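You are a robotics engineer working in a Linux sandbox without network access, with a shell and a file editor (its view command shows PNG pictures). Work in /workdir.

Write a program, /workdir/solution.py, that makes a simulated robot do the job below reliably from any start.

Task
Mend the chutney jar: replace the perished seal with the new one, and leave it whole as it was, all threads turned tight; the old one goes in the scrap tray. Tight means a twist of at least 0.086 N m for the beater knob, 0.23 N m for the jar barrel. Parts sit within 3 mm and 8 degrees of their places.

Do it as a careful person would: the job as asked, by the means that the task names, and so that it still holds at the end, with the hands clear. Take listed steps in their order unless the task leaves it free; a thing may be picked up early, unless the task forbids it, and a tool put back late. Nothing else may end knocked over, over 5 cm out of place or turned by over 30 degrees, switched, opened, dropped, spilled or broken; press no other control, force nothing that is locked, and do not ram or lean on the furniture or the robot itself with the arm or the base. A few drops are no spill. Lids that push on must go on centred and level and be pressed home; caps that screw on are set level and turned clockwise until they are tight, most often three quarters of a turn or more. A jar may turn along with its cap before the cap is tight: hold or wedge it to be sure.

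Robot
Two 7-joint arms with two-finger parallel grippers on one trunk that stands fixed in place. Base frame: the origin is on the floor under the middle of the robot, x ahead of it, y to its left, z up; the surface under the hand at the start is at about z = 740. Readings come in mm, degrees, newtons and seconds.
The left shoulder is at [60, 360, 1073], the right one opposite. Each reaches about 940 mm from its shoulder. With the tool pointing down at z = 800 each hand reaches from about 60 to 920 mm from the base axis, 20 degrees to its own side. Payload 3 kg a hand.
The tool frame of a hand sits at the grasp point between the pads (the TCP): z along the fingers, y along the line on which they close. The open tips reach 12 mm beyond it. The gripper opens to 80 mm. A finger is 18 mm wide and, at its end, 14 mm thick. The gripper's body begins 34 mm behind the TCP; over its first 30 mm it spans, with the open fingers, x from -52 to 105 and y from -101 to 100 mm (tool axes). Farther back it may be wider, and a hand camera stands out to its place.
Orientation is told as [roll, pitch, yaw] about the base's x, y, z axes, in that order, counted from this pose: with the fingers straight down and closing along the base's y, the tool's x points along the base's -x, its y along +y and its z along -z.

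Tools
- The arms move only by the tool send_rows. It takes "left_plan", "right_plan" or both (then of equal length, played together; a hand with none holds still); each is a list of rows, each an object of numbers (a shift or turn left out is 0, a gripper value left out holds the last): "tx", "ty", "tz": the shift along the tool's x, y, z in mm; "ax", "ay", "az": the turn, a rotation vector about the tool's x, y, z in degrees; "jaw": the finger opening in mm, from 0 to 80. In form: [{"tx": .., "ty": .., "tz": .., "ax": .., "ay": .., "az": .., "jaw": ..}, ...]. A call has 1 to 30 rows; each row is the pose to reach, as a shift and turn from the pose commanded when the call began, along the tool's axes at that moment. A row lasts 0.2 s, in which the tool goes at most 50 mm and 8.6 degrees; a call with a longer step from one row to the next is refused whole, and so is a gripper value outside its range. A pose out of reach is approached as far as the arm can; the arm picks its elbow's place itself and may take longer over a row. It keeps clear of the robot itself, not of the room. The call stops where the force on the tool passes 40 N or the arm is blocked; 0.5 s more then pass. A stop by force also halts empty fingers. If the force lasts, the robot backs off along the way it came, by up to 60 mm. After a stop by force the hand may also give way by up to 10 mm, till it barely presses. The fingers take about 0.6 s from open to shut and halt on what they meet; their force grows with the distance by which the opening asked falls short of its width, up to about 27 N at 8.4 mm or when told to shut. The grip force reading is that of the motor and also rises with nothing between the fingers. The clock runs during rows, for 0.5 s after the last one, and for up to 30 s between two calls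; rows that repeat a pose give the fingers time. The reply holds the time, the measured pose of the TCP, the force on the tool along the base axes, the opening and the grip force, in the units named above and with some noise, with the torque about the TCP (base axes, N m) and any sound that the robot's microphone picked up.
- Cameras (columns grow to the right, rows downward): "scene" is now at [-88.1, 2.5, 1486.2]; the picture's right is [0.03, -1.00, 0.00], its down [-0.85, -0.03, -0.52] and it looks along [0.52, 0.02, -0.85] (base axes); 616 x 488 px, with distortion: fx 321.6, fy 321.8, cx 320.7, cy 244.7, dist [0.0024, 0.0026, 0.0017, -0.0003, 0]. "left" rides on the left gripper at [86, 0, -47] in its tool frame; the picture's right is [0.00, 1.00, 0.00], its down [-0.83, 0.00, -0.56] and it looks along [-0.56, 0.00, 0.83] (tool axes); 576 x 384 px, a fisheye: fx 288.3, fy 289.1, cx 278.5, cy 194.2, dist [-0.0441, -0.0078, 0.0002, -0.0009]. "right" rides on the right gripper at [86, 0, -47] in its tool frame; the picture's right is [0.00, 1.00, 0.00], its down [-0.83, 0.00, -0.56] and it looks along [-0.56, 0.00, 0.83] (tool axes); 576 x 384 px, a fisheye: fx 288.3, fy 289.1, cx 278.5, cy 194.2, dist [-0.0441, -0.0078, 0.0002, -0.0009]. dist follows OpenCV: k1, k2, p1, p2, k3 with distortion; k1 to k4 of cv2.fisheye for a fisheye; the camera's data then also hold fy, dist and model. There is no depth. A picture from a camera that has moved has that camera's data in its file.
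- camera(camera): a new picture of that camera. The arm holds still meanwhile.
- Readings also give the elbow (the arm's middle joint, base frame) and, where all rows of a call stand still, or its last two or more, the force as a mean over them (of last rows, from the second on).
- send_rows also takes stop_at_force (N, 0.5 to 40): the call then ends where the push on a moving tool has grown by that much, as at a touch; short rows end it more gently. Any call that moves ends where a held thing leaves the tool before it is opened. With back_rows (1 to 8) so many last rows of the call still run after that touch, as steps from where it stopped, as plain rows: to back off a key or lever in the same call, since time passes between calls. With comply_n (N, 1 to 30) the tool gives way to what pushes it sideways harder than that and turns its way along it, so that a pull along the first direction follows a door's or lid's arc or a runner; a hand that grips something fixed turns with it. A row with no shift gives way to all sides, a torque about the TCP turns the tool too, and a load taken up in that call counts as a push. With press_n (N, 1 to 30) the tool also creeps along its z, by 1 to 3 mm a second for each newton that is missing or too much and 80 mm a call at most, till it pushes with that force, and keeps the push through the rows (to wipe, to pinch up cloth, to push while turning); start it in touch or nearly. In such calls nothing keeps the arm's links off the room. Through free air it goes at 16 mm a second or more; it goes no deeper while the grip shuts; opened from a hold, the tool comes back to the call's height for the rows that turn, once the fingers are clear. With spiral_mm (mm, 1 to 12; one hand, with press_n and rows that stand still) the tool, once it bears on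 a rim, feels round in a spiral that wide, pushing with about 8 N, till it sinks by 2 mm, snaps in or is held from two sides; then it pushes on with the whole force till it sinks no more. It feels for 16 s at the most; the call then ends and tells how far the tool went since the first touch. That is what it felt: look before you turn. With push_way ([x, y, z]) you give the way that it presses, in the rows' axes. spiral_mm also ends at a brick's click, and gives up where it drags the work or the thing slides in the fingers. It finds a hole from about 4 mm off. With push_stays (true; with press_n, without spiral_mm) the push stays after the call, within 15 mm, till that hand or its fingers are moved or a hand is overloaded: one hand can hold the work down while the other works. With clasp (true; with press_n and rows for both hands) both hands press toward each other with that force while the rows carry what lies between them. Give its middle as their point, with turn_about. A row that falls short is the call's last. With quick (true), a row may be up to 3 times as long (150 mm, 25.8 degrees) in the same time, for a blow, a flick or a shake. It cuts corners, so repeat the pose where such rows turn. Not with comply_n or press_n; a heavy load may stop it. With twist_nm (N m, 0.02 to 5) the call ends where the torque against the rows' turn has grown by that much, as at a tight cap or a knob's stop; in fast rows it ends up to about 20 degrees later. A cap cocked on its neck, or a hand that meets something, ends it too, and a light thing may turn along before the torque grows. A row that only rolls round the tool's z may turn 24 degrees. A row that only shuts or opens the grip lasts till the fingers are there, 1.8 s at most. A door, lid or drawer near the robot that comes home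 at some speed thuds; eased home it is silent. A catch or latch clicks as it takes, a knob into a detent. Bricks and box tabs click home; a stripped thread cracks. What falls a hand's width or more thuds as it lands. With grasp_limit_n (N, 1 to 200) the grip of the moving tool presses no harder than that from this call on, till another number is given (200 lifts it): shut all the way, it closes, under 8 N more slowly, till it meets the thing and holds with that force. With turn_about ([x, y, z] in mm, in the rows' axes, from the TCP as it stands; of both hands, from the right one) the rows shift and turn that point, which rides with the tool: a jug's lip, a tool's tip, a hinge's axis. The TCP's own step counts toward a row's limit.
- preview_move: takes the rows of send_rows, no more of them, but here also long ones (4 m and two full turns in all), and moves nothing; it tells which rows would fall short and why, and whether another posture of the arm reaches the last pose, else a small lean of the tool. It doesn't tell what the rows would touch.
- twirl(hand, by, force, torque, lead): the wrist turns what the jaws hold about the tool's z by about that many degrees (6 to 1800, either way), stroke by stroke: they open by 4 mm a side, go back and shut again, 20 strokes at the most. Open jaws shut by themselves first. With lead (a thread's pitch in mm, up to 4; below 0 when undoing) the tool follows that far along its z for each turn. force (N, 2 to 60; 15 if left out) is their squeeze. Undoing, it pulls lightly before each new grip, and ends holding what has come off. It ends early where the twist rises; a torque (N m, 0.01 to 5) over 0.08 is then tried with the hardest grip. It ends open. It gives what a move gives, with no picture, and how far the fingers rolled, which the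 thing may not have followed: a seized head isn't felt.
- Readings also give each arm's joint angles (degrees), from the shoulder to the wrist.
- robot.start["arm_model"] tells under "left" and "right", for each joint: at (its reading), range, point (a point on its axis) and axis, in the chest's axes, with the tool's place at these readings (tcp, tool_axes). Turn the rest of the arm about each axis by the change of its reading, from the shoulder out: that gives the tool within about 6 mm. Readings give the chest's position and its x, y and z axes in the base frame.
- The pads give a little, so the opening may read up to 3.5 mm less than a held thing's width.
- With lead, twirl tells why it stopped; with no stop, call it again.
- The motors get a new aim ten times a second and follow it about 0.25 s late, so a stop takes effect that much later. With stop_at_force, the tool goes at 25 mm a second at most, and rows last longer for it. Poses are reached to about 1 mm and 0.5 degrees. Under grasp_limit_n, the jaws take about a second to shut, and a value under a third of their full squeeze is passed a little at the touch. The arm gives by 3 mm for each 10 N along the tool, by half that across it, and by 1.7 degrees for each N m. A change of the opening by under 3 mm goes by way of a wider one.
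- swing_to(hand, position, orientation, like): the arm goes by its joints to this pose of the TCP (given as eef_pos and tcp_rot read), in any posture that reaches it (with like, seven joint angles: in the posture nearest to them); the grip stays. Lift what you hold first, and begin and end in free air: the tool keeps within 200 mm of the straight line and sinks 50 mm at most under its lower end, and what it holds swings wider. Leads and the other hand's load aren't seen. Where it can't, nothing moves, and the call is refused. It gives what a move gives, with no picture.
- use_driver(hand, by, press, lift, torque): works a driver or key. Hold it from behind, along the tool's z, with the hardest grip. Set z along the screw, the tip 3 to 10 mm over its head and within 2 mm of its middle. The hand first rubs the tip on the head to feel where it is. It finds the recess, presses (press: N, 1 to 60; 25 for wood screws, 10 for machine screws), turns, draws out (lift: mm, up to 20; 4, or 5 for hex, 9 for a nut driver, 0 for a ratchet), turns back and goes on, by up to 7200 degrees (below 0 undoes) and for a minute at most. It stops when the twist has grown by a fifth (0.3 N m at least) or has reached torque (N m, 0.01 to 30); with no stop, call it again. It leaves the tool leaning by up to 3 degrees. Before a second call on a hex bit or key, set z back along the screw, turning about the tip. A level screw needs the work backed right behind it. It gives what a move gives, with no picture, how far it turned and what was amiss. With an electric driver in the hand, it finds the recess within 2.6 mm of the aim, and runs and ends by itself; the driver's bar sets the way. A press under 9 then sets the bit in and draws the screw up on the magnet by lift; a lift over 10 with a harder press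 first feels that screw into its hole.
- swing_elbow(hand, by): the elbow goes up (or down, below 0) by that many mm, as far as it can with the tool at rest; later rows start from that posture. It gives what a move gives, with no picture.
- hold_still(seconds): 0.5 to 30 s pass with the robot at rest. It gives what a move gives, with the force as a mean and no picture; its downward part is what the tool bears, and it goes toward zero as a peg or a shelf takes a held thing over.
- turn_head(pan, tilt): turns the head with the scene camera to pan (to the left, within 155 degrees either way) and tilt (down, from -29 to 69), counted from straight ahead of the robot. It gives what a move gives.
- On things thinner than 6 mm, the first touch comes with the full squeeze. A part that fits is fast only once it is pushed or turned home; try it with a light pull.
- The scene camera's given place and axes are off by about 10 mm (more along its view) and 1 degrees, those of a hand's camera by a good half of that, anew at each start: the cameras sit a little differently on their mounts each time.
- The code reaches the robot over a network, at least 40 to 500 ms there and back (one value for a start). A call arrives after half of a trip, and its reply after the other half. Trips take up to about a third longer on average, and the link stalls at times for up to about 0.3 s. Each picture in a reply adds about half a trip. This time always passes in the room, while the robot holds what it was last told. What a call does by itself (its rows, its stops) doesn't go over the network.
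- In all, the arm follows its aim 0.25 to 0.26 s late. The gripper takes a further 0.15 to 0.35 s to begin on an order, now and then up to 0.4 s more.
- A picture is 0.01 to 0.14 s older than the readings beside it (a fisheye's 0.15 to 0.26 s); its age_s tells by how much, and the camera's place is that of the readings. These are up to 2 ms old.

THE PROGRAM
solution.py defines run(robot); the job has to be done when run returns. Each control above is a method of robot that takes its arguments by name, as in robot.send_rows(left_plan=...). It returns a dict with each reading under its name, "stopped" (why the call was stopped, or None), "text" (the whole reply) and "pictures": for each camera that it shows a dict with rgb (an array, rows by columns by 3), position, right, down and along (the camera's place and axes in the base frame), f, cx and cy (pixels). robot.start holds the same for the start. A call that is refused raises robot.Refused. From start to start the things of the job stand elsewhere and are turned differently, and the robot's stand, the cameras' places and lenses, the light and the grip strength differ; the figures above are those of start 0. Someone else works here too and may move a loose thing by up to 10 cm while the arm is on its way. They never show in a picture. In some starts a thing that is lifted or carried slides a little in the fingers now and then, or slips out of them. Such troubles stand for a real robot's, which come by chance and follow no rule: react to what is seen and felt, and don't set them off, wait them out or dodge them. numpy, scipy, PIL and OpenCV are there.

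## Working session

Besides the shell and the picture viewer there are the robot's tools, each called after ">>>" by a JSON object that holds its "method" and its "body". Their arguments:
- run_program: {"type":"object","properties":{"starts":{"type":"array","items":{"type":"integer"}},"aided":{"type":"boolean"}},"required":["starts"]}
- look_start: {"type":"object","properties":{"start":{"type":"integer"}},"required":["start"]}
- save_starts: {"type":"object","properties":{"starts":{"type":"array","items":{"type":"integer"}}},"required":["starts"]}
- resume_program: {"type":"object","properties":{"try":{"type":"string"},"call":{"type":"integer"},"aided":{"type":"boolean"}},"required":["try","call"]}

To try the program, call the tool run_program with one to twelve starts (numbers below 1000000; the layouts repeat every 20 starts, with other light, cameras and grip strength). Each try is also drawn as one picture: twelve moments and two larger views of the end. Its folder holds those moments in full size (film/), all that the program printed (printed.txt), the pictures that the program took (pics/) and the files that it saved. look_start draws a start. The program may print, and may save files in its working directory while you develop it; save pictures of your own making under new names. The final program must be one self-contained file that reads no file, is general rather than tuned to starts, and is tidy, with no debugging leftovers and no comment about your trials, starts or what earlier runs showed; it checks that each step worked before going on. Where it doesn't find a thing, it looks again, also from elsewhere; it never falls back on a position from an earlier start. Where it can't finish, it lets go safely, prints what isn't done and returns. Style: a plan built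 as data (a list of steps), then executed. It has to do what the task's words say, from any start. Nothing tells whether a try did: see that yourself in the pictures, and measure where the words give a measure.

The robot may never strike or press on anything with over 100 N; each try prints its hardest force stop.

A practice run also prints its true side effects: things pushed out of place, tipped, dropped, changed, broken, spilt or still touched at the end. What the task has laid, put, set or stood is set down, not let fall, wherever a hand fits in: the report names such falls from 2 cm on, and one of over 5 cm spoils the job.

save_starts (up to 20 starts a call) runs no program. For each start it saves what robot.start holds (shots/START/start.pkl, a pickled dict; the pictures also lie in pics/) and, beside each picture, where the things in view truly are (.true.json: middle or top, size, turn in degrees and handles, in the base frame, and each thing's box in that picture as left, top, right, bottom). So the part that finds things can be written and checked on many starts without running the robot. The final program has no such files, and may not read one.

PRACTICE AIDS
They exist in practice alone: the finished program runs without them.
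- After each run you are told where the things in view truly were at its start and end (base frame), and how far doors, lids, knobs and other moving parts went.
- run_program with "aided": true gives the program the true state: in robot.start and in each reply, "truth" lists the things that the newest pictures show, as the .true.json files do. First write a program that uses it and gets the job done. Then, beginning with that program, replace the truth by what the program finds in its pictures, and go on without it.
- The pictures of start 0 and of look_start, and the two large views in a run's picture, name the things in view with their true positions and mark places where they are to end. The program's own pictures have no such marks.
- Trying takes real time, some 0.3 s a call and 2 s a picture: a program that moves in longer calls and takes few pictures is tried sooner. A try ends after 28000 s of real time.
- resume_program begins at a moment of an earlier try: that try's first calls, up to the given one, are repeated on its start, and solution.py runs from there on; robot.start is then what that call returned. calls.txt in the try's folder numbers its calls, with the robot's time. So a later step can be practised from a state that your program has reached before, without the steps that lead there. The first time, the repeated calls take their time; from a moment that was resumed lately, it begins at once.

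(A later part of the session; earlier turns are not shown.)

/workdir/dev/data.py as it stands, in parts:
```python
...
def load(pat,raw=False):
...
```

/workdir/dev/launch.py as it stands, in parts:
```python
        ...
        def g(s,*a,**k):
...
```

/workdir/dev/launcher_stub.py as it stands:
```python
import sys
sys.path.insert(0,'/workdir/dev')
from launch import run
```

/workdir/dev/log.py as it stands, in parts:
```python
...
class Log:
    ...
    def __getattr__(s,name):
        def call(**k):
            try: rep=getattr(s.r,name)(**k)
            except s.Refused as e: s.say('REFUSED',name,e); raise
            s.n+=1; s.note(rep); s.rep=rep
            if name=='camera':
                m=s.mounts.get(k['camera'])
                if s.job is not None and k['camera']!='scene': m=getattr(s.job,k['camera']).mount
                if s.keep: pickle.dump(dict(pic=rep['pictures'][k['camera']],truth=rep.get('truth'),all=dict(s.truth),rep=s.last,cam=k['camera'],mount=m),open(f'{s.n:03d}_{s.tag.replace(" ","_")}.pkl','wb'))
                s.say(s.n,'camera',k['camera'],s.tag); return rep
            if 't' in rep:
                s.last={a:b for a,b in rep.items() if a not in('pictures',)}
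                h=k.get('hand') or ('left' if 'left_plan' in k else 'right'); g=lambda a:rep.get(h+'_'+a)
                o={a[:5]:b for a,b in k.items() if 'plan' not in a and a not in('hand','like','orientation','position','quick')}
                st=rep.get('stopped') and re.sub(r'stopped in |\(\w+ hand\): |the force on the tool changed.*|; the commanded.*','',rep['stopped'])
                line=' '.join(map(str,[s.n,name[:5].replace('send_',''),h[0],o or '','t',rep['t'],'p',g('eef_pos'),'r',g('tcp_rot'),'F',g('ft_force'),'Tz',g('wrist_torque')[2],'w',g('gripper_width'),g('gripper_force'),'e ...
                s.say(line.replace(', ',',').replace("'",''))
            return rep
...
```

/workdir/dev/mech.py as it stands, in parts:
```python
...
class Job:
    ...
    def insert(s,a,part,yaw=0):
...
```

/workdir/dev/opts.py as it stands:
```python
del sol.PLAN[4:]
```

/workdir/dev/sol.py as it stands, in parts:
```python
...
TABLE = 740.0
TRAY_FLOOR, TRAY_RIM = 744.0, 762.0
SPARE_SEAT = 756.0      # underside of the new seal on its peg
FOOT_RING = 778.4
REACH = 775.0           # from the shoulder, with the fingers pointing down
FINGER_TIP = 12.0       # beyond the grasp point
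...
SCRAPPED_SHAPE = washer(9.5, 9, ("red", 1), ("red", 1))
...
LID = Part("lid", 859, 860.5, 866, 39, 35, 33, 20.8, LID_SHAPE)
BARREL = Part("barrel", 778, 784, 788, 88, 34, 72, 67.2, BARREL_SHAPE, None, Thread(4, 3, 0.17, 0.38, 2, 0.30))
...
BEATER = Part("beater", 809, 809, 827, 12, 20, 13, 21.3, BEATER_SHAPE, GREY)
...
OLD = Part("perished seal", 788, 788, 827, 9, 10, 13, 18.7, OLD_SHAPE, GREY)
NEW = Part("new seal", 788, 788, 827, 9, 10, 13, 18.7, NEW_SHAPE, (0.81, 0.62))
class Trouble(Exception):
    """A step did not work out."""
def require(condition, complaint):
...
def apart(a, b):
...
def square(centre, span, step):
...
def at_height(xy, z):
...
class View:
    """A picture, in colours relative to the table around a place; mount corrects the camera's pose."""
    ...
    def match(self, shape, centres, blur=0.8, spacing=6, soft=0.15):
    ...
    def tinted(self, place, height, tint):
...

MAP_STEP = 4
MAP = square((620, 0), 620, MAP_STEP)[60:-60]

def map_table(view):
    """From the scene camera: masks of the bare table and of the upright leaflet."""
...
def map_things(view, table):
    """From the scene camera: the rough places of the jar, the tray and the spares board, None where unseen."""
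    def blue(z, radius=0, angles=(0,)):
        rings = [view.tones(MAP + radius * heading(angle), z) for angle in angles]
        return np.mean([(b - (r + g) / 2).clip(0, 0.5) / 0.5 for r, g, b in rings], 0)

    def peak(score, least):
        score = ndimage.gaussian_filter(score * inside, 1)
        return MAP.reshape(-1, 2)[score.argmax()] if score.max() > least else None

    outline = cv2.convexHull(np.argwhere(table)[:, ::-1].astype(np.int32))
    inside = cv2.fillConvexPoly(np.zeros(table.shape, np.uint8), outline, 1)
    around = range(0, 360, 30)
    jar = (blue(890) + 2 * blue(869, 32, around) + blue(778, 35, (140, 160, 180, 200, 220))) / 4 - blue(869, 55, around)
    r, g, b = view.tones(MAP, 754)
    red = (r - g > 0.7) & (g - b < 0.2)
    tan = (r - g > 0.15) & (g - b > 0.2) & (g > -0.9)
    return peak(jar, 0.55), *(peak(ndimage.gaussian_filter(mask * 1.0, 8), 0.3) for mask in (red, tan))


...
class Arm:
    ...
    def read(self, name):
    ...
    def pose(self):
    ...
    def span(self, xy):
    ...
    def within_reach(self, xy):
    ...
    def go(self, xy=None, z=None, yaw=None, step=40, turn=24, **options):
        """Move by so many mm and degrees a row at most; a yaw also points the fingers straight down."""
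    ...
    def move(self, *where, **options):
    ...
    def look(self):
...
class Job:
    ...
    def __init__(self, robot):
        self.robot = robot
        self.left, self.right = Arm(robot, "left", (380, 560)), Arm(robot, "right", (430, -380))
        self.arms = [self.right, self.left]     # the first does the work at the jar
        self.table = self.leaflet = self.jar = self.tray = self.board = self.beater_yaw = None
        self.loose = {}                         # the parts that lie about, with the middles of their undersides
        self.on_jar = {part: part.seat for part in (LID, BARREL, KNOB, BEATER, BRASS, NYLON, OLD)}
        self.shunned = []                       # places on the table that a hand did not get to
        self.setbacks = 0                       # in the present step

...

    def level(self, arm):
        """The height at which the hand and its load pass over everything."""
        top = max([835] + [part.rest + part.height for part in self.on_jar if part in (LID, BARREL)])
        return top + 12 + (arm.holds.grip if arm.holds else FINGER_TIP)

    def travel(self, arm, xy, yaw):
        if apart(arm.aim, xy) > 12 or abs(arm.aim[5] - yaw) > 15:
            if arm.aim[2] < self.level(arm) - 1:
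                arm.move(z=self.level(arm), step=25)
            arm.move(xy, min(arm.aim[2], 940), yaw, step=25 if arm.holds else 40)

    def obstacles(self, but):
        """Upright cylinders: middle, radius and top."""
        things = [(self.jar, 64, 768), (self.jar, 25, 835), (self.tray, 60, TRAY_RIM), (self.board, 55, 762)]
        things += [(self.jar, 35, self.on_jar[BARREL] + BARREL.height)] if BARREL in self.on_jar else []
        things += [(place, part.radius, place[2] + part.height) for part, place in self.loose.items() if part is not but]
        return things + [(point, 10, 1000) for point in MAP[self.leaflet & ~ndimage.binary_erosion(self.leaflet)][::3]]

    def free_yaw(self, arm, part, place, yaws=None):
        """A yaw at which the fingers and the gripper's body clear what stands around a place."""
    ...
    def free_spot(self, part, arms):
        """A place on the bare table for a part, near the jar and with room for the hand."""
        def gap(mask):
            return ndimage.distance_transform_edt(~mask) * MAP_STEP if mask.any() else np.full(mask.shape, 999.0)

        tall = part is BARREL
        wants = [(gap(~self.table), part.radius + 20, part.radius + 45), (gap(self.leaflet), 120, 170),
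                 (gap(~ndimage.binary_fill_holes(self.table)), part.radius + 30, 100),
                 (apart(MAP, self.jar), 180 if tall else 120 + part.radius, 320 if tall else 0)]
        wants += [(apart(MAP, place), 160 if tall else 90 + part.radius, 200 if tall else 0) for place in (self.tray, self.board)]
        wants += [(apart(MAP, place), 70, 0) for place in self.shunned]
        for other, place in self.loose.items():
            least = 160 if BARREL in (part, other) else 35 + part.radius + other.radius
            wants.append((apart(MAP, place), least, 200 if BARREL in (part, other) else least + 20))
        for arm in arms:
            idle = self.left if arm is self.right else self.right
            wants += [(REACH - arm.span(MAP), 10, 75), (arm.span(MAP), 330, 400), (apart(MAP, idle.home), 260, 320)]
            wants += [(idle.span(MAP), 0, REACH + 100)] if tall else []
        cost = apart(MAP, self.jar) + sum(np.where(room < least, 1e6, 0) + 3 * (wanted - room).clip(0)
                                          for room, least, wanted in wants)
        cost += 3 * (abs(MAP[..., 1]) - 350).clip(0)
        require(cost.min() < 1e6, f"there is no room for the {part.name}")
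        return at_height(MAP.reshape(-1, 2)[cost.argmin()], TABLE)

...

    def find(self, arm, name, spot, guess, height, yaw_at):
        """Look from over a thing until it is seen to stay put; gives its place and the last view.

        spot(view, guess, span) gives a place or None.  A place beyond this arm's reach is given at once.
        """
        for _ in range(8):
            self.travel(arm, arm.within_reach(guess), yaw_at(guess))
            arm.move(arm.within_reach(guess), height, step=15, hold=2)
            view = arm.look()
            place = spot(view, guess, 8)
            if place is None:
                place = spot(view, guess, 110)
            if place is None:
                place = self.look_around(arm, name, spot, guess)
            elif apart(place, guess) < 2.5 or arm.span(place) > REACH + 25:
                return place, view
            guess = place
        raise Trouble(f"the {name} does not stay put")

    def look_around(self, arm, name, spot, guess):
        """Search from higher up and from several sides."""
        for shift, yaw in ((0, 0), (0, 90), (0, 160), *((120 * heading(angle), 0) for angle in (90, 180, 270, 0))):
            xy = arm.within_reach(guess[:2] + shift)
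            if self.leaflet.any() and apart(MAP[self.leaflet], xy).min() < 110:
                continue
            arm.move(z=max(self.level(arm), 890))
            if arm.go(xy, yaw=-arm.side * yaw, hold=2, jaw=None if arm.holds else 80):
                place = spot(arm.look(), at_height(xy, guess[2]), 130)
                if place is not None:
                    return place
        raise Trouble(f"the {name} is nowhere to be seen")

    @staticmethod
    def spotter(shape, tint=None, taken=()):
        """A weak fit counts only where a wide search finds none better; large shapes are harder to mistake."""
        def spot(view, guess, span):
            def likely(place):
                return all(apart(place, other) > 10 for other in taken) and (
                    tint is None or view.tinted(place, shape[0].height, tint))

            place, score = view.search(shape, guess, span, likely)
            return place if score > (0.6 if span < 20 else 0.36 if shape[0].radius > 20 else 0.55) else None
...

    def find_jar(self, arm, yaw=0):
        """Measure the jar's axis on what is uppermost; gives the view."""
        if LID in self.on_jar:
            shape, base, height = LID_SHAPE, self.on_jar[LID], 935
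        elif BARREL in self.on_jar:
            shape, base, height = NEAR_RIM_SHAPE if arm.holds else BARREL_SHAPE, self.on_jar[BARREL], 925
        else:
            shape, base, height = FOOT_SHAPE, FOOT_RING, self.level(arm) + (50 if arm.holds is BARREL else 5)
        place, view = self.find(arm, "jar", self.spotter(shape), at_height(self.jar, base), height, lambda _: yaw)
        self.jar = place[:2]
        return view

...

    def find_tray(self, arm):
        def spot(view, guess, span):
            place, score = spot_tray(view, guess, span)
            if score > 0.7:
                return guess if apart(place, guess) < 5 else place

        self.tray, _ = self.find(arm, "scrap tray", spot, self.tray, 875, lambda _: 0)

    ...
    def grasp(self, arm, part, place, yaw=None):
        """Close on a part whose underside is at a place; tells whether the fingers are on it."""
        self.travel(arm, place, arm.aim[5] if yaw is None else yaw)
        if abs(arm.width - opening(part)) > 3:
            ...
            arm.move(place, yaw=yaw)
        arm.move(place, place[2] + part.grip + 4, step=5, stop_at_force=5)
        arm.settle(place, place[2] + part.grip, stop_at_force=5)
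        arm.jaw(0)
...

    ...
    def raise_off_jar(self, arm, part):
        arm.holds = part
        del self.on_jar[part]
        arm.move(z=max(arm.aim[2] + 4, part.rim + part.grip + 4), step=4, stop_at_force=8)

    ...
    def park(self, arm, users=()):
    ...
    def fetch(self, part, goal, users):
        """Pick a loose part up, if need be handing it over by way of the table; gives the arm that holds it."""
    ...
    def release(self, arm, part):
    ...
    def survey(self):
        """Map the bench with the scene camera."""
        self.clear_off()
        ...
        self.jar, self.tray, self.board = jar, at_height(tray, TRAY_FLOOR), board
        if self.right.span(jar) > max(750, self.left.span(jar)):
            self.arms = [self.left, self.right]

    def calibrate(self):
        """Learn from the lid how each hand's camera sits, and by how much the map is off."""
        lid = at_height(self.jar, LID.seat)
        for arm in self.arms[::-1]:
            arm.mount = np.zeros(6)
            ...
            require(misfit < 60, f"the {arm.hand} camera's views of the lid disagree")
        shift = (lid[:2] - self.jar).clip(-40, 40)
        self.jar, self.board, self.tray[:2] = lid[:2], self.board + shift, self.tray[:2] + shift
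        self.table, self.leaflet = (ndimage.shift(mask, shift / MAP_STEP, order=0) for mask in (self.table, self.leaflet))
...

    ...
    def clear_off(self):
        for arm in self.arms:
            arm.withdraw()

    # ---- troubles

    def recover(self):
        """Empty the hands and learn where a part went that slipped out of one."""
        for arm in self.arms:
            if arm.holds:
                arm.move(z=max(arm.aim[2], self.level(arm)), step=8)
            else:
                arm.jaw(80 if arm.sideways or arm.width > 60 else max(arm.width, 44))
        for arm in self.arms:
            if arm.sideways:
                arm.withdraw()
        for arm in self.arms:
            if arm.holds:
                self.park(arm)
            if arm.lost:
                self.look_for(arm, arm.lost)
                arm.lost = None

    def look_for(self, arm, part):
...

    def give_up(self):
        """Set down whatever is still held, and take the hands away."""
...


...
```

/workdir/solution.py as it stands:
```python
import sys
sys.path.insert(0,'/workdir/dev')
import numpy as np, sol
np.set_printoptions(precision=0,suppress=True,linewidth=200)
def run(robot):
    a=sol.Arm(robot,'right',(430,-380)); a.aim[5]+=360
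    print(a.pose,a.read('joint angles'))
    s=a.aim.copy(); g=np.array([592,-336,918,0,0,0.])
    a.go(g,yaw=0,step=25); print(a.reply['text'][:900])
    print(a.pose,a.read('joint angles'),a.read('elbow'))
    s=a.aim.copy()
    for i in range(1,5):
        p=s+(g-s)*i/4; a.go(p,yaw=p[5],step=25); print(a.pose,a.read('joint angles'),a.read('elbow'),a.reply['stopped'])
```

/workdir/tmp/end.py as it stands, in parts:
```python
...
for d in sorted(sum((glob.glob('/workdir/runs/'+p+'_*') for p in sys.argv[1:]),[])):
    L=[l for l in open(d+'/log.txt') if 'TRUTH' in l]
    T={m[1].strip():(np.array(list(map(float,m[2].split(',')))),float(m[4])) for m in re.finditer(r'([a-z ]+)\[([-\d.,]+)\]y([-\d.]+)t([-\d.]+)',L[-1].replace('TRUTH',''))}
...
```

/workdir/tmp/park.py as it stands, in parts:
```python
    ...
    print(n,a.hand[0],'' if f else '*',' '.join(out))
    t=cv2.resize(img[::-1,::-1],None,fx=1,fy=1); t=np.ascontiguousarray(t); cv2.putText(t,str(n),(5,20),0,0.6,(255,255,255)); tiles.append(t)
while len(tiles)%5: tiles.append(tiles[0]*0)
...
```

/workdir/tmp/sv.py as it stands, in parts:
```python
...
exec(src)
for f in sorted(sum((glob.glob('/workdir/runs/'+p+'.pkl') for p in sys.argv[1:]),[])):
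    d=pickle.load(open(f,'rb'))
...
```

```bash
cd /workdir; cp dev/launcher_stub.py solution.py; rm dev/opts.py; python3 - <<'E'
l=open('dev/log.py').read()
l=l.replace("*(['REACH'] if","'j',[round(x) for x in g('joint angles')],*re.findall(r'the (\\w+ \\w+ leant.*)',rep['text']),*(['REACH'] if")
open('dev/log.py','w').write(l)
E
sed -i 's|s/ Tz -|s/ j \\[[-0-9,]*\\]//; s/ Tz -|' lg; cat > tmp/el.py <<'E'
import sys; sys.path.insert(0,'/workdir/dev')
import re,glob,pickle,numpy as np
import sol; from sol import *
sol.MAP=square((620,0),900,4)[130:-130]
for d in sorted(sum((glob.glob('/workdir/runs/'+p+'_*') for p in sys.argv[1:]),[]),key=lambda d:int(d.split('start')[1])%20):
    best=(0,);step='';lean=[]
    for l in open(d+'/log.txt'):
        if l.startswith('>>>') and l[4]!=' ': step=l[4:-1]
        if 'leant' in l: lean.append(step+l[l.index('leant')-9:-1])
        if m:=re.match(r'\d+ \w* r .* p (\[[^]]*\]).* e \[(-?\d+),(-?\d+),(\d+)\]',l):
            if int(m[3])<best[0]: best=(int(m[3]),int(m[2]),int(m[4]),m[1],step)
    e=pickle.load(open(sorted(glob.glob(d+'/00[35]_.pkl'))[0],'rb')); t,_=map_table(View(e['pic'],(640,0)))
    P=sol.MAP[t]; edge=[int(P[abs(P[:,0]-x)<10][:,1].min()) if (abs(P[:,0]-x)<10).any() else 0 for x in (540,640)]
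    print(d[14:],edge,*best,lean[:2])
E
python3 tmp/el.py 018 019 021
```

```text
018_start0 [-676, -676] -443 252 1326 [464.6,-96.1,890.9] screw on the barrel []
018_start1 [-528, -528] -361 335 1255 [730.8,-191.6,860.5] lift off the nylon washer []
019_start22 [-700, -704] -397 340 1239 [716.3,-288.6,783.2] scrap the perished seal []
018_start3 [-740, -736] -461 323 1240 [674.3,-322.7,768.6] scrap the perished seal []
018_start4 [-624, -620] -402 261 1329 [584.4,-352.8,812.0] unscrew the barrel []
019_start25 [-700, -692] -450 306 1267 [645.7,-306.4,783.0] scrap the perished seal []
018_start6 [-696, -692] -455 329 1233 [751.6,-303.0,874.6] scrap the perished seal []
019_start26 [-660, -664] -442 259 1320 [600.5,-427.9,811.9] unscrew the barrel []
018_start7 [-568, -568] -368 345 1233 [665.7,28.6,895.1] pull off the lid []
019_start27 [-536, -536] -369 342 1233 [664.8,27.7,895.3] pull off the lid []
018_start8 [-656, -652] -412 303 1283 [606.0,-317.3,757.2] scrap the perished seal []
019_start28 [-688, -688] -420 304 1280 [606.6,-317.8,756.2] scrap the perished seal []
019_start29 [-652, -652] -390 272 1318 [639.6,-266.0,859.4] scrap the perished seal []
019_start30 [-600, -600] -429 238 1341 [559.1,-360.3,823.2] unscrew the barrel []
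019_start31 [-652, -648] -427 321 1258 [666.6,-290.1,782.1] scrap the perished seal []
018_start12 [-592, -596] -385 327 1264 [590.3,22.5,894.8] pull off the lid []
018_start13 [-544, -540] -363 260 1332 [565.8,-138.1,861.5] scrap the perished seal []
021_start113 [-540, -540] -444 235 1334 [496.4,-109.0,919.8] unscrew the barrel []
019_start34 [-680, -676] -416 262 1324 [505.5,-319.6,767.3] scrap the perished seal []
018_start15 [-716, -716] -418 302 1290 [591.3,-268.9,769.6] scrap the perished seal []
019_start36 [-624, -624] -376 261 1330 [566.4,-264.3,808.5] scrap the perished seal []
018_start17 [-552, -548] -387 332 1251 [655.0,-12.8,895.1] pull off the lid []
019_start37 [-600, -600] -389 332 1250 [654.5,-12.6,894.9] pull off the lid []
019_start38 [-652, -652] -398 352 1217 [776.6,-352.7,812.4] unscrew the barrel []
018_start19 [-672, -672] -406 312 1277 [611.0,-286.0,757.8] scrap the perished seal []
```

```bash
cd /workdir; cat > solution.py <<'E'
import sys,re
sys.path.insert(0,'/workdir/dev')
import numpy as np, sol
np.set_printoptions(precision=0,suppress=True,linewidth=200)
def run(robot):
    a=sol.Arm(robot,'right',(430,-380)); a.aim[5]+=360
    def show(t): print(t,a.pose[[0,1,2,5]],a.read('joint angles'),a.read('elbow'),(a.reply['stopped'] or '')[:60],re.findall('leant.*',a.reply['text']))
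    def up(by): a.reply=robot.swing_elbow(hand='right',by=by); show(f'up{by}')
    a.go(yaw=0); show('unwound')
    up(200)
    a.go(np.array([500,-100]),step=25); show('moved')
    a.go(np.array([592,-230]),step=25); show('moved')
    a.go(z=840,step=5); show('down')
    a.go(z=918,step=25); show('up')
    up(200)
    for y in (60,120,180,120,60,0,-60,0): a.go(yaw=y); show('yaw')
    a.go(np.array([411,96]),step=25); show('back')
E
```

```text
(no output)
```

>>> {"method": "resume_program", "body": {"try": "021_start113", "call": 78}}

```text
start 113: the program ran to its end; ended at 157 s after 16 calls; force stops 0; side effects: cj barrel is still touched; picture: runs/023_start113/film.png
truly, at the start (base frame, mm): jar holder middle [412.0, 97.0, 754.0], turned -132.0 degrees; jar foot middle [408.0, 100.0, 790.0], turned -132.0 degrees; new seal middle [523.0, 405.0, 760.0], turned -103.0 degrees; jar barrel middle [412.0, 97.0, 822.0], turned -132.0 degrees; chutney jar lid middle [412.0, 97.0, 879.0], turned -132.0 degrees; scrap top [566.0, -132.0, 744.0], turned -92.0 degrees; spares board middle [523.0, 405.0, 751.0], turned -103.0 degrees; chutney jar leaflet middle [794.0, 309.0, 873.0], turned -95.0 degrees; scrap tray middle [566.0, -132.0, 751.0], turned -92.0 degrees
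truly, at the end (base frame, mm): jar holder middle [412.0, 97.0, 754.0], turned -132.0 degrees; jar foot middle [408.0, 99.0, 790.0], turned -131.0 degrees; new seal middle [523.0, 405.0, 760.0], turned -103.0 degrees; jar barrel middle [411.0, 93.0, 890.0], turned 20.0 degrees; chutney jar lid middle [412.0, -88.0, 759.0], turned 116.0 degrees; scrap top [566.0, -132.0, 744.0], turned -92.0 degrees; scrap tray middle [566.0, -132.0, 751.0], turned -92.0 degrees; spares board middle [523.0, 405.0, 751.0], turned -103.0 degrees; chutney jar leaflet middle [794.0, 309.0, 873.0], turned -95.0 degrees
unwound [411.  95. 920.   0.] [  8.  23.  46. 121. -23.  45.  68.] [ 227. -276. 1341.]  []
up200 [411.  96. 919.   0.] [ 17.  20.  36. 121. -17.  44.  63.] [ 209. -263. 1347.]  []
moved [ 500. -102.  918.    0.] [ -1.   8.  31. 135.  -7.  38.  35.] [ 177. -321. 1376.]  []
moved [ 593. -231.  919.    0.] [-10.  14.  24. 127.  -8.  41.  19.] [ 210. -351. 1363.]  []
down [ 593. -230.  840.    0.] [ -8.  24.  21. 127. -16.  32.  25.] [ 260. -360. 1334.]  []
up [ 593. -229.  918.    0.] [-11.  14.  25. 127.  -9.  41.  20.] [ 213. -357. 1361.]  []
up200 [ 593. -229.  919.    0.] [-11.  14.  25. 127.  -9.  41.  20.] [ 213. -357. 1361.]  []
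yaw [ 593. -230.  919.   60.] [-18.  15.  32. 127. -12.  42. -38.] [ 216. -362. 1361.]  []
yaw [ 593. -230.  920.  120.] [-28.  16.  42. 126. -17.  42. -94.] [ 217. -382. 1357.]  []
yaw [ 593. -231.  919.  180.] [ -37.   20.   51.  126.  -22.   43. -151.] [ 222. -401. 1354.]  []
yaw [ 593. -230.  919.  121.] [-26.  16.  40. 126. -16.  42. -96.] [ 217. -379. 1358.]  []
yaw [ 593. -230.  919.   61.] [-17.  14.  31. 127. -11.  41. -39.] [ 213. -362. 1363.]  []
yaw [ 593. -230.  918.    1.] [ -9.  13.  23. 127.  -8.  41.  18.] [ 208. -351. 1366.]  []
yaw [ 593. -229.  920.  -59.] [ -4.  13.  18. 127.  -6.  41.  78.] [ 206. -346. 1362.]  []
yaw [ 594. -231.  919.   -0.] [-10.  14.  24. 127.  -8.  41.  20.] [ 211. -354. 1364.]  []
back [411.  93. 918.   0.] [ 17.  20.  36. 122. -17.  44.  64.] [ 206. -266. 1347.]  []
```

```bash
cd /workdir; cp dev/launcher_stub.py solution.py; python3 - <<'E'
s=open('dev/sol.py').read()
def rep(a,b,n=1):
    global s
    assert s.count(a)==n,(a,s.count(a))
    s=s.replace(a,b)
rep("MAP = square((620, 0), 620, MAP_STEP)[60:-60]","MAP = square((620, 0), 800, MAP_STEP)[105:-105]")
rep('"right", (430, -380)','"right", (420, -330)')
rep('''                arm.move(z=self.level(arm), step=25)
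            arm.move(xy, min''','''                arm.move(z=self.level(arm), step=25)
            if abs(arm.aim[5]) > 70:    # a wound-up wrist pushes the elbow outward
                arm.move(yaw=0)
            arm.move(xy, min''')
rep('''            wants += [(idle.span(MAP), 0, REACH + 100)] if tall else []
''','''            wants += [(idle.span(MAP), 0, REACH + 100)] if tall else []
            outward = arm.side * MAP[..., 1]
            wants.append((outward[self.table].max() - outward, 290, 340))   # for the elbow, should a wall stand there
''')
rep('''        cost += 3 * (abs(MAP[..., 1]) - 350).clip(0)
''','')
open('dev/sol.py','w').write(s)
E
sed -i 's/fx=1,fy=1/fx=0.75,fy=0.75/' tmp/park.py; python3 tmp/park.py; python3 tmp/sv.py '01[789]_*/0[01]?_' | awk '{split($6,a,"/");split($9,b,"/");split($12,c,"/"); if(a[1]<0.74||b[1]<0.65||c[1]<0.65||a[2]>0.42||b[2]>0.1||c[2]>0.15||$5>40||$8>40||$11>42) print}'
```

```text
0 r  lid 164 bar 320 kno 141/368 bea 192/214 thr 191/425 nyl 280/201
1 r  lid 174 bar 372 kno 178/366 bea 181/280 thr 172/523 nyl 158/434
2 r * lid 183 bar 345 kno 181/201 bea 172/304 thr 133/218 nyl 260/512 new 190/478
3 r  lid 180 bar 329 kno 164/200 bea 146/361 thr 148/277 nyl 134/195
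4 r  lid 173 bar 322 kno 163/204 bea 153/304 thr 133/190 nyl 134/256 new 251/509
5 r * lid 159 bar 320 kno 135/455 bea 146/444 thr 140/387 nyl 213/532
6 r  lid 158 bar 310 kno 134/177 bea 179/243 thr 132/440 nyl 171/164
7 l  lid 172 bar 390 kno 181/500 bea 169/330 thr 171/429 nyl 136/267 per 159/516
8 r  lid 181 bar 327 kno 167/493 bea 228/205 thr 142/416 nyl 276/288
9 r * lid 155 bar 318 kno 133/449 bea 150/327 thr 145/233 nyl 212/275
10 r * lid 171 bar 181 kno 260/415 bea 173/349 thr 133/229 nyl 276/412
11 r * lid 174 bar 389 kno 181/218 bea 153/312 thr 152/400 nyl 157/286
12 l  lid 156 there is no room for the barrel kno 136 bea 142 thr 245 nyl 134
13 r  lid 180 bar 459 kno 131/331 bea 144/572 thr 133/497 nyl 175/292
14 r * lid 179 bar 320 kno 183/353 bea 178/465 thr 182/276 nyl 177/414
15 r  lid 184 bar 320 kno 233/289 bea 151/346 thr 170/321 nyl 308/290
16 r * lid 155 bar 320 kno 136/408 bea 146/294 thr 140/453 nyl 136/188
17 l  lid 155 bar 414 kno 132/297 bea 141/441 thr 138/520 nyl 198/529 per 144/377
18 r * lid 155 bar 345 kno 133/213 bea 142/291 thr 132/421 nyl 136/479
19 r  lid 179 bar 321 kno 176/492 bea 145/463 thr 145/397 nyl 272/313
017_start2/005 29942 968 jar 32 0.81/0.39 scr 32 0.70/0.05 spa 37 0.69/0.30
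017_start5/005 33628 5519 jar 6 0.85/0.37 scr 11 0.71/0.05 spa 10 0.71/0.33
017_start9/005 35128 3897 jar 9 0.81/0.39 scr 9 0.69/0.05 spa 5 0.71/0.33
018_start0/003 39364 5081 jar 9 0.87/0.31 scr 22 0.65/0.07 spa 2 0.72/0.34
018_start1/003 39789 3837 jar 4 0.80/0.36 scr 14 0.68/0.04 spa 14 0.69/0.29
018_start12/003 35132 982 jar 24 0.82/0.36 scr 25 0.67/0.06 spa 22 0.70/0.30
018_start13/003 43720 5824 jar 16 0.86/0.26 scr 16 0.71/0.06 spa 28 0.70/0.19
018_start15/003 39748 3740 jar 15 0.87/0.35 scr 33 0.73/0.08 spa 7 0.73/0.19
018_start17/003 36395 1913 jar 36 0.79/0.39 scr 32 0.68/0.05 spa 42 0.71/0.20
018_start19/003 37112 4390 jar 18 0.86/0.37 scr 24 0.71/0.06 spa 13 0.72/0.32
018_start3/003 34041 0 jar 22 0.84/0.38 scr 18 0.72/0.07 spa 18 0.73/0.28
018_start4/003 31080 868 jar 5 0.82/0.41 scr 9 0.71/0.06 spa 12 0.71/0.36
018_start6/003 30006 1913 jar 10 0.82/0.37 scr 11 0.72/0.05 spa 28 0.70/0.25
018_start7/003 34803 1240 jar 29 0.84/0.39 scr 40 0.72/0.07 spa 28 0.71/0.20
018_start8/003 36228 5738 jar 29 0.83/0.37 scr 30 0.71/0.06 spa 27 0.72/0.28
019_start25/003 36053 4821 jar 7 0.85/0.36 scr 8 0.73/0.06 spa 10 0.73/0.34
019_start26/003 30644 1930 jar 15 0.86/0.37 scr 16 0.72/0.06 spa 23 0.71/0.23
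019_start27/003 34987 1642 jar 5 0.85/0.39 scr 5 0.69/0.05 spa 21 0.70/0.16
019_start28/005 34687 5560 jar 18 0.86/0.36 scr 21 0.71/0.07 spa 15 0.72/0.16
019_start28/007 31782 5571 jar 18 0.85/0.35 scr 20 0.71/0.08 spa 10 0.71/0.17
019_start28/014 34498 5558 jar 18 0.86/0.35 scr 21 0.71/0.07 spa 15 0.72/0.17
019_start28/016 31737 5571 jar 18 0.86/0.36 scr 16 0.71/0.06 spa 10 0.72/0.17
019_start29/003 37565 3950 jar 11 0.84/0.39 scr 15 0.68/0.06 spa 8 0.72/0.36
019_start30/003 35748 2275 jar 24 0.87/0.37 scr 30 0.70/0.05 spa 36 0.71/0.26
019_start31/003 33155 1977 jar 24 0.84/0.38 scr 22 0.72/0.06 spa 19 0.71/0.21
019_start34/003 40683 6400 jar 15 0.84/0.35 scr 13 0.70/0.06 spa 13 0.76/0.30
019_start36/003 40987 4243 jar 11 0.82/0.35 scr 5 0.69/0.06 spa 16 0.74/0.29
019_start37/003 36879 1608 jar 11 0.74/0.39 scr 19 0.70/0.06 spa 17 0.70/0.30
019_start38/003 34966 1450 jar 6 0.87/0.36 scr 13 0.73/0.06 spa 13 0.72/0.27
```

View /workdir/tmp/park.png

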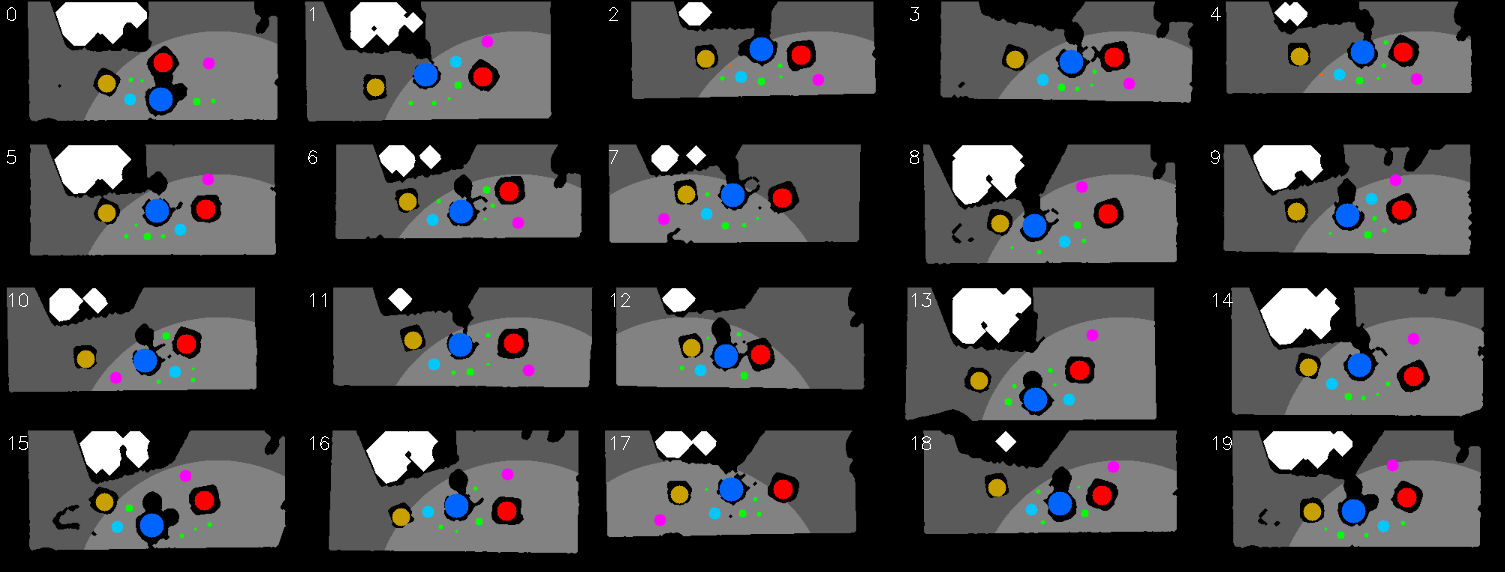

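```bash
cd /workdir; python3 - <<'E'
s=open('dev/sol.py').read()
def rep(a,b,n=1):
    global s
    assert s.count(a)==n,(a,s.count(a))
    s=s.replace(a,b)
rep('''            outward = arm.side * MAP[..., 1]
            wants.append((outward[self.table].max() - outward, 290, 340))   # for the elbow, should a wall stand there
''','''            outward = arm.side * MAP[..., 1]    # the right elbow needs room from the wall at the bench's end
            wants.append((outward[self.table].max() - outward, 290 if arm is self.right else 100, 340))
''')
rep("8), 0.3) for mask in (red, tan))","8), 0.45) for mask in (red, tan))")
open('dev/sol.py','w').write(s)
E
python3 tmp/park.py | grep ' l \|room'
python3 - <<'E'
import sys; sys.path.insert(0,'/workdir/dev')
from data import *
import cv2
ims=[]
for pat in ('019_start25/*_jar','019_start25/*_new','019_start25/*_perished'):
    ds=list(load(pat)); d=ds[-1]; ims.append(d['pic']['rgb'][:,:,::-1])
    for t in d['truth']: 
        if t['name'] in('jar holder','spares board','scrap tray','jar foot'): print({k:v for k,v in t.items() if k not in ('box','handles')})
cv2.imwrite('/workdir/tmp/a.png',np.hstack(ims))
E
```

```text
7 l  lid 172 bar 419 kno 181/532 bea 169/362 thr 171/461 nyl 136/293 per 159/547
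12 l  lid 156 bar 352 kno 136/302 bea 142/441 thr 132/451 nyl 134/296
17 l  lid 155 bar 449 kno 132/330 bea 141/478 thr 138/556 nyl 198/565 per 144/413
{'name': 'jar holder', 'centre': [641.0, -42.0, 754.0], 'size': [128.0, 128.0, 28.0], 'yaw': -88.0, 'tilt': 0, 'foot_top_z': [740.0, 768.0]}
{'name': 'jar foot', 'centre': [638.0, -41.0, 790.0], 'size': [84.0, 80.0, 73.0], 'yaw': -89.0, 'tilt': 0, 'foot_top_z': [754.0, 827.0]}
{'name': 'scrap tray', 'centre': [648.0, -307.0, 751.0], 'size': [110.0, 90.0, 22.0], 'yaw': -87.0, 'tilt': 0, 'foot_top_z': [740.0, 762.0]}
{'name': 'spares board', 'centre': [638.0, 229.0, 751.0], 'size': [90.0, 90.0, 22.0], 'yaw': -114.0, 'tilt': 0, 'foot_top_z': [740.0, 762.0]}
{'name': 'jar holder', 'centre': [641.0, -42.0, 754.0], 'size': [128.0, 128.0, 28.0], 'yaw': -88.0, 'tilt': 0, 'foot_top_z': [740.0, 768.0]}
{'name': 'jar foot', 'centre': [637.0, -41.0, 790.0], 'size': [84.0, 80.0, 73.0], 'yaw': -88.0, 'tilt': 0, 'foot_top_z': [754.0, 827.0]}
{'name': 'spares board', 'centre': [638.0, 229.0, 751.0], 'size': [90.0, 90.0, 22.0], 'yaw': -114.0, 'tilt': 0, 'foot_top_z': [740.0, 762.0]}
{'name': 'scrap tray', 'centre': [648.0, -307.0, 751.0], 'size': [110.0, 90.0, 22.0], 'yaw': -87.0, 'tilt': 0, 'foot_top_z': [740.0, 762.0]}
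{'name': 'jar holder', 'centre': [641.0, -42.0, 754.0], 'size': [128.0, 128.0, 28.0], 'yaw': -88.0, 'tilt': 0, 'foot_top_z': [740.0, 768.0]}
{'name': 'jar foot', 'centre': [637.0, -41.0, 790.0], 'size': [84.0, 80.0, 73.0], 'yaw': -88.0, 'tilt': 0, 'foot_top_z': [754.0, 827.0]}
{'name': 'scrap tray', 'centre': [648.0, -307.0, 751.0], 'size': [110.0, 90.0, 22.0], 'yaw': -87.0, 'tilt': 0, 'foot_top_z': [740.0, 762.0]}
```

View /workdir/tmp/a.png

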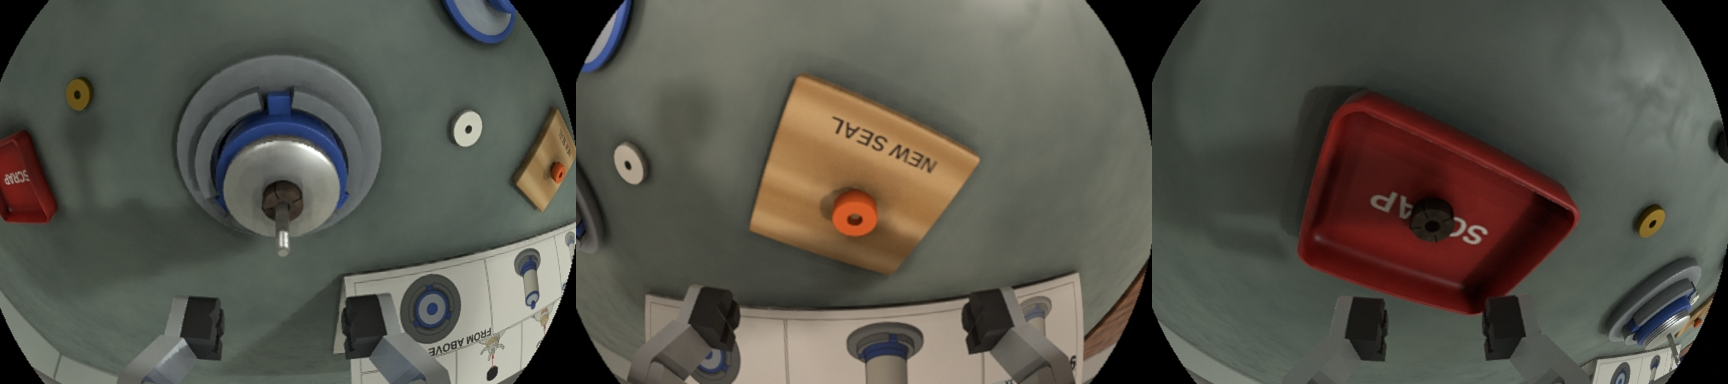

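```bash
cd /workdir; python3 - <<'E'
s=open('dev/sol.py').read()
def rep(a,b,n=1):
    global s
    assert s.count(a)==n,(a,s.count(a))
    s=s.replace(a,b)
def between(a,b,new):
    global s
    i=s.index(a); j=s.index(b,i); s=s[:i]+new+s[j:]
rep('''FOOT_RING = 778.4
''','''HOLDER_PLATE, HOLDER_RIM = 754.0, 768.0
FOOT_RING, FOOT_TOP = 778.4, 787.0
SPINDLE_STEP = 816.0    # where its thread ends and the thicker shaft begins
''')
rep('''MAP_STEP = 4
''','''def trusted(hit, shape, span):
    """The place of a fit, or None.  A weak fit counts only after a wide search; large shapes are harder to mistake."""
    place, score = hit
    return place if score > (0.6 if span < 20 else 0.36 if shape[0].radius > 20 else 0.55) else None


MAP_STEP = 4
''')
rep('''        things = [(self.jar, 64, 768), (self.jar, 25, 835), (self.tray, 60, TRAY_RIM), (self.board, 55, 762)]
''','''        things = [(self.jar, 64, HOLDER_PLATE), (self.jar, 48, HOLDER_RIM), (self.jar, 34, FOOT_TOP),
                  (self.jar, 20 if BEATER in self.on_jar else 10, 835), (self.tray, 60, TRAY_RIM), (self.board, 55, 762)]
''')
rep('''        tall = part is BARREL
''','''        def from_path(place):
            way = MAP - self.jar
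            share = (way @ (place[:2] - self.jar) / (apart(way, (0, 0)) ** 2 + 1)).clip(0, 1)
            return apart(self.jar + share[..., None] * way, place)

        tall = part is BARREL
''')
rep('''        wants += [(apart(MAP, place), 160 if tall else 90 + part.radius, 200 if tall else 0) for place in (self.tray, self.board)]
''','''        for place in (self.tray, self.board):
            wants += [(apart(MAP, place), 160 if tall else 90 + part.radius, 200 if tall else 0),
                      (from_path(place), 0, 60 + part.radius)]
''')
rep('''            wants.append((apart(MAP, place), least, 200 if BARREL in (part, other) else least + 20))
''','''            wants += [(apart(MAP, place), least, 200 if BARREL in (part, other) else least + 20),
                      (from_path(place), 0, 10 + part.radius + other.radius)]
''')
rep('''        """A place on the bare table for a part, near the jar and with room for the hand."""''','''        """A place on the bare table for a part: near the jar, with room for the hand and nothing under the way there."""''')
rep('''        tall = part is BARREL
        wants = [''','''        tall = part is BARREL
        # Each want is a map of distances, the least of them that will do and the one that is wished for.
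        wants = [''')
between("    def find(self, arm","    def look_around",'''    def find(self, arm, name, spot, guess, stance):
        """Look from over a thing until it is seen to stay put; gives its place and the last view.

        spot(view, guess, span) gives a place or None; stance(guess) gives the hand's height and yaw.
        A place beyond this arm's reach is given at once.
        """
        for _ in range(8):
            height, yaw = stance(guess)
            self.travel(arm, arm.within_reach(guess), yaw)
            arm.move(arm.within_reach(guess), height, step=15, hold=2)
            view = arm.look()
            place = spot(view, guess, 8)
            if place is None:
                place = spot(view, guess, 110)
            if place is None:
                place = self.look_around(arm, name, spot, guess)
            elif np.linalg.norm(place - guess) < 2.5 or arm.span(place) > REACH + 25:
                return place, view
            guess = place
        raise Trouble(f"the {name} does not stay put")

''')
between("    @staticmethod\n    def spotter","    def find_jar","")
between("        place, view = self.find(arm, \"jar\"","    def find_tray",'''        place, view = self.find(arm, "jar", lambda view, guess, span: trusted(view.search(shape, guess, span), shape, span),
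                                at_height(self.jar, base), lambda _: (height, yaw))
        self.jar = place[:2]
        return view

    def find_part(self, arm, part):
        """Measure a loose part's place; where it has gone, search all that it could lie on.  Gives the view."""
        def search(view, guess, span):
            def likely(place):
                return apart(taken, place).min() > 10 and (tint is None or view.tinted(place, shape[0].height, tint))

            shape, tint = (SCRAPPED_SHAPE, None) if (part, guess[2]) == (OLD, TRAY_FLOOR) else (part.shape, part.tint)
            return view.search(shape, guess, span, likely)

        def spot(view, guess, span):
            hits = [search(view, guess, span)]
            if span > 20:
                hits += [search(view, at_height(middle, z), radius) for middle, radius, z in [(guess, span, TABLE), *ledges]
                         if z != guess[2] and apart(middle, guess) < span + radius]
            return trusted(max(hits, key=lambda hit: hit[1]), part.shape, span)

        def stance(guess):
            heights = [top + 18 if apart(middle, guess) < radius + 60 else top - 30
                       for middle, radius, top in self.obstacles(part) if top < 900 and apart(middle, guess) < radius + 150]
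            return max(heights + [guess[2] + part.height + 55]), self.free_yaw(arm, part, guess)

        taken = [self.jar] + [place[:2] for other, place in self.loose.items() if other is not part]
        ledges = [(self.tray, 60, TRAY_FLOOR), (self.board, 60, SPARE_SEAT), (self.jar, 65, HOLDER_PLATE), (self.jar, 35, FOOT_TOP)]
        self.loose[part], view = self.find(arm, part.name, spot, self.loose[part], stance)
        if (part, self.loose[part][2]) == (NEW, SPARE_SEAT):
            self.board = self.loose[part][:2]
        return view

''')
rep("self.tray, 875, lambda _: 0)","self.tray, lambda _: (875, 0))")
rep('''        arm.move(place, place[2] + part.grip + 4, step=5, stop_at_force=5)
''','''        if not arm.go(place, place[2] + part.grip + 4, step=5, stop_at_force=5):
            return False
''')
rep('''        del self.on_jar[part]
        arm.move(z=max''','''        self.on_jar.pop(part, None)
        arm.move(z=max''')
rep('''        if self.right.span(jar) > max(750, self.left.span(jar)):
            self.arms = [self.left, self.right]
''','''        self.share_work(REACH - 25)
''')
rep('''    def level(self, arm):''','''    def share_work(self, reach):
        """Hand the work at the jar to the other arm if the jar is farther than that and the other is nearer."""
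        if self.arms[0].span(self.jar) > max(reach, self.arms[1].span(self.jar)):
            self.arms.reverse()

    def level(self, arm):''')
rep('''        lid = at_height(self.jar, LID.seat)
        for arm in self.arms[::-1]:''','''        if self.setbacks:
            self.survey()
        lid = at_height(self.jar, LID.seat)
        for arm in self.arms[::-1]:''')
rep('''        shift = (lid[:2] - self.jar).clip(-40, 40)
''','''        require(apart(lid, self.jar) < 45 or self.setbacks, "the jar is not where the map has it")
        shift = lid[:2] - self.jar
''')
between("        for arm in self.arms:\n            if arm.holds:\n                self.park(arm)","    def give_up",'''        for arm in self.arms:
            if arm.holds:
                self.park(arm)
            if arm.lost:
                self.retrieve(arm, arm.lost)
                arm.lost = None
        if self.jar is not None:
            self.share_work(REACH + 10)

    def retrieve(self, arm, part):
        """Pick up and park a part that slipped out of a hand; over the jar it may have fallen into its place."""
        fell_from = self.loose.setdefault(part, at_height(arm.pose, TABLE))
        if apart(fell_from, self.jar) < 10:
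            for height in [SPINDLE_STEP] * (part.seat < SPINDLE_STEP and not part.thread) + [part.rest]:
                if self.grasp(arm, part, at_height(self.jar, height), self.beater_yaw if part is BEATER else None):
                    del self.loose[part]
                    self.raise_off_jar(arm, part)
                    return self.park(arm)
                self.release(arm, part)
        self.park(self.fetch(part, fell_from, [arm]))

''')
rep('''        """Empty the hands and learn where a part went that slipped out of one."""''','''        """Empty the hands, and park what they held or lost."""''')
open('dev/sol.py','w').write(s)
E
python3 -m pyflakes dev/sol.py 2>&1 | head; python3 tmp/park.py
```

```text
python3.13: No module named pyflakes
0 r  lid 164 bar 320 kno 141/368 bea 192/214 thr 189/426 nyl 156/172
1 r  lid 174 bar 371 kno 178/372 bea 181/285 thr 172/525 nyl 158/438
2 r * lid 183 bar 344 kno 179/201 bea 172/300 thr 133/215 nyl 261/512 new 190/475
3 r  lid 180 bar 329 kno 164/200 bea 146/361 thr 148/277 nyl 134/195
4 r  lid 173 bar 322 kno 163/204 bea 153/304 thr 133/190 nyl 134/256 new 251/509
5 r * lid 159 bar 320 kno 135/455 bea 146/444 thr 140/387 nyl 148/219
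6 r  lid 158 bar 310 kno 134/177 bea 179/243 thr 132/440 nyl 171/164
7 l  lid 172 bar 419 kno 181/532 bea 169/362 thr 171/461 nyl 136/293 per 159/547
8 r  lid 181 bar 327 kno 167/493 bea 228/205 thr 142/416 nyl 148/459
9 r * lid 155 bar 385 kno 133/460 bea 150/260 thr 145/244 nyl 137/385
10 r * lid 171 bar 181 kno 167/345 bea 272/426 thr 133/229 nyl 225/399
11 r * lid 174 bar 389 kno 181/218 bea 153/312 thr 152/400 nyl 157/286
12 l  lid 156 bar 352 kno 136/302 bea 142/441 thr 132/451 nyl 134/296
13 r  lid 180 bar 447 kno 131/322 bea 144/556 thr 133/478 nyl 175/277
14 r * lid 179 bar 320 kno 183/353 bea 178/465 thr 182/276 nyl 177/414
15 r  lid 184 bar 320 kno 233/289 bea 151/346 thr 170/321 nyl 134/449
16 r * lid 155 bar 320 kno 136/408 bea 146/294 thr 140/453 nyl 136/188
17 l  lid 155 bar 446 kno 132/329 bea 141/474 thr 138/553 nyl 198/561 per 144/409
18 r * lid 155 bar 339 kno 133/206 bea 142/287 thr 132/414 nyl 136/472
19 r  lid 179 bar 321 kno 176/492 bea 145/463 thr 145/397 nyl 254/279
```

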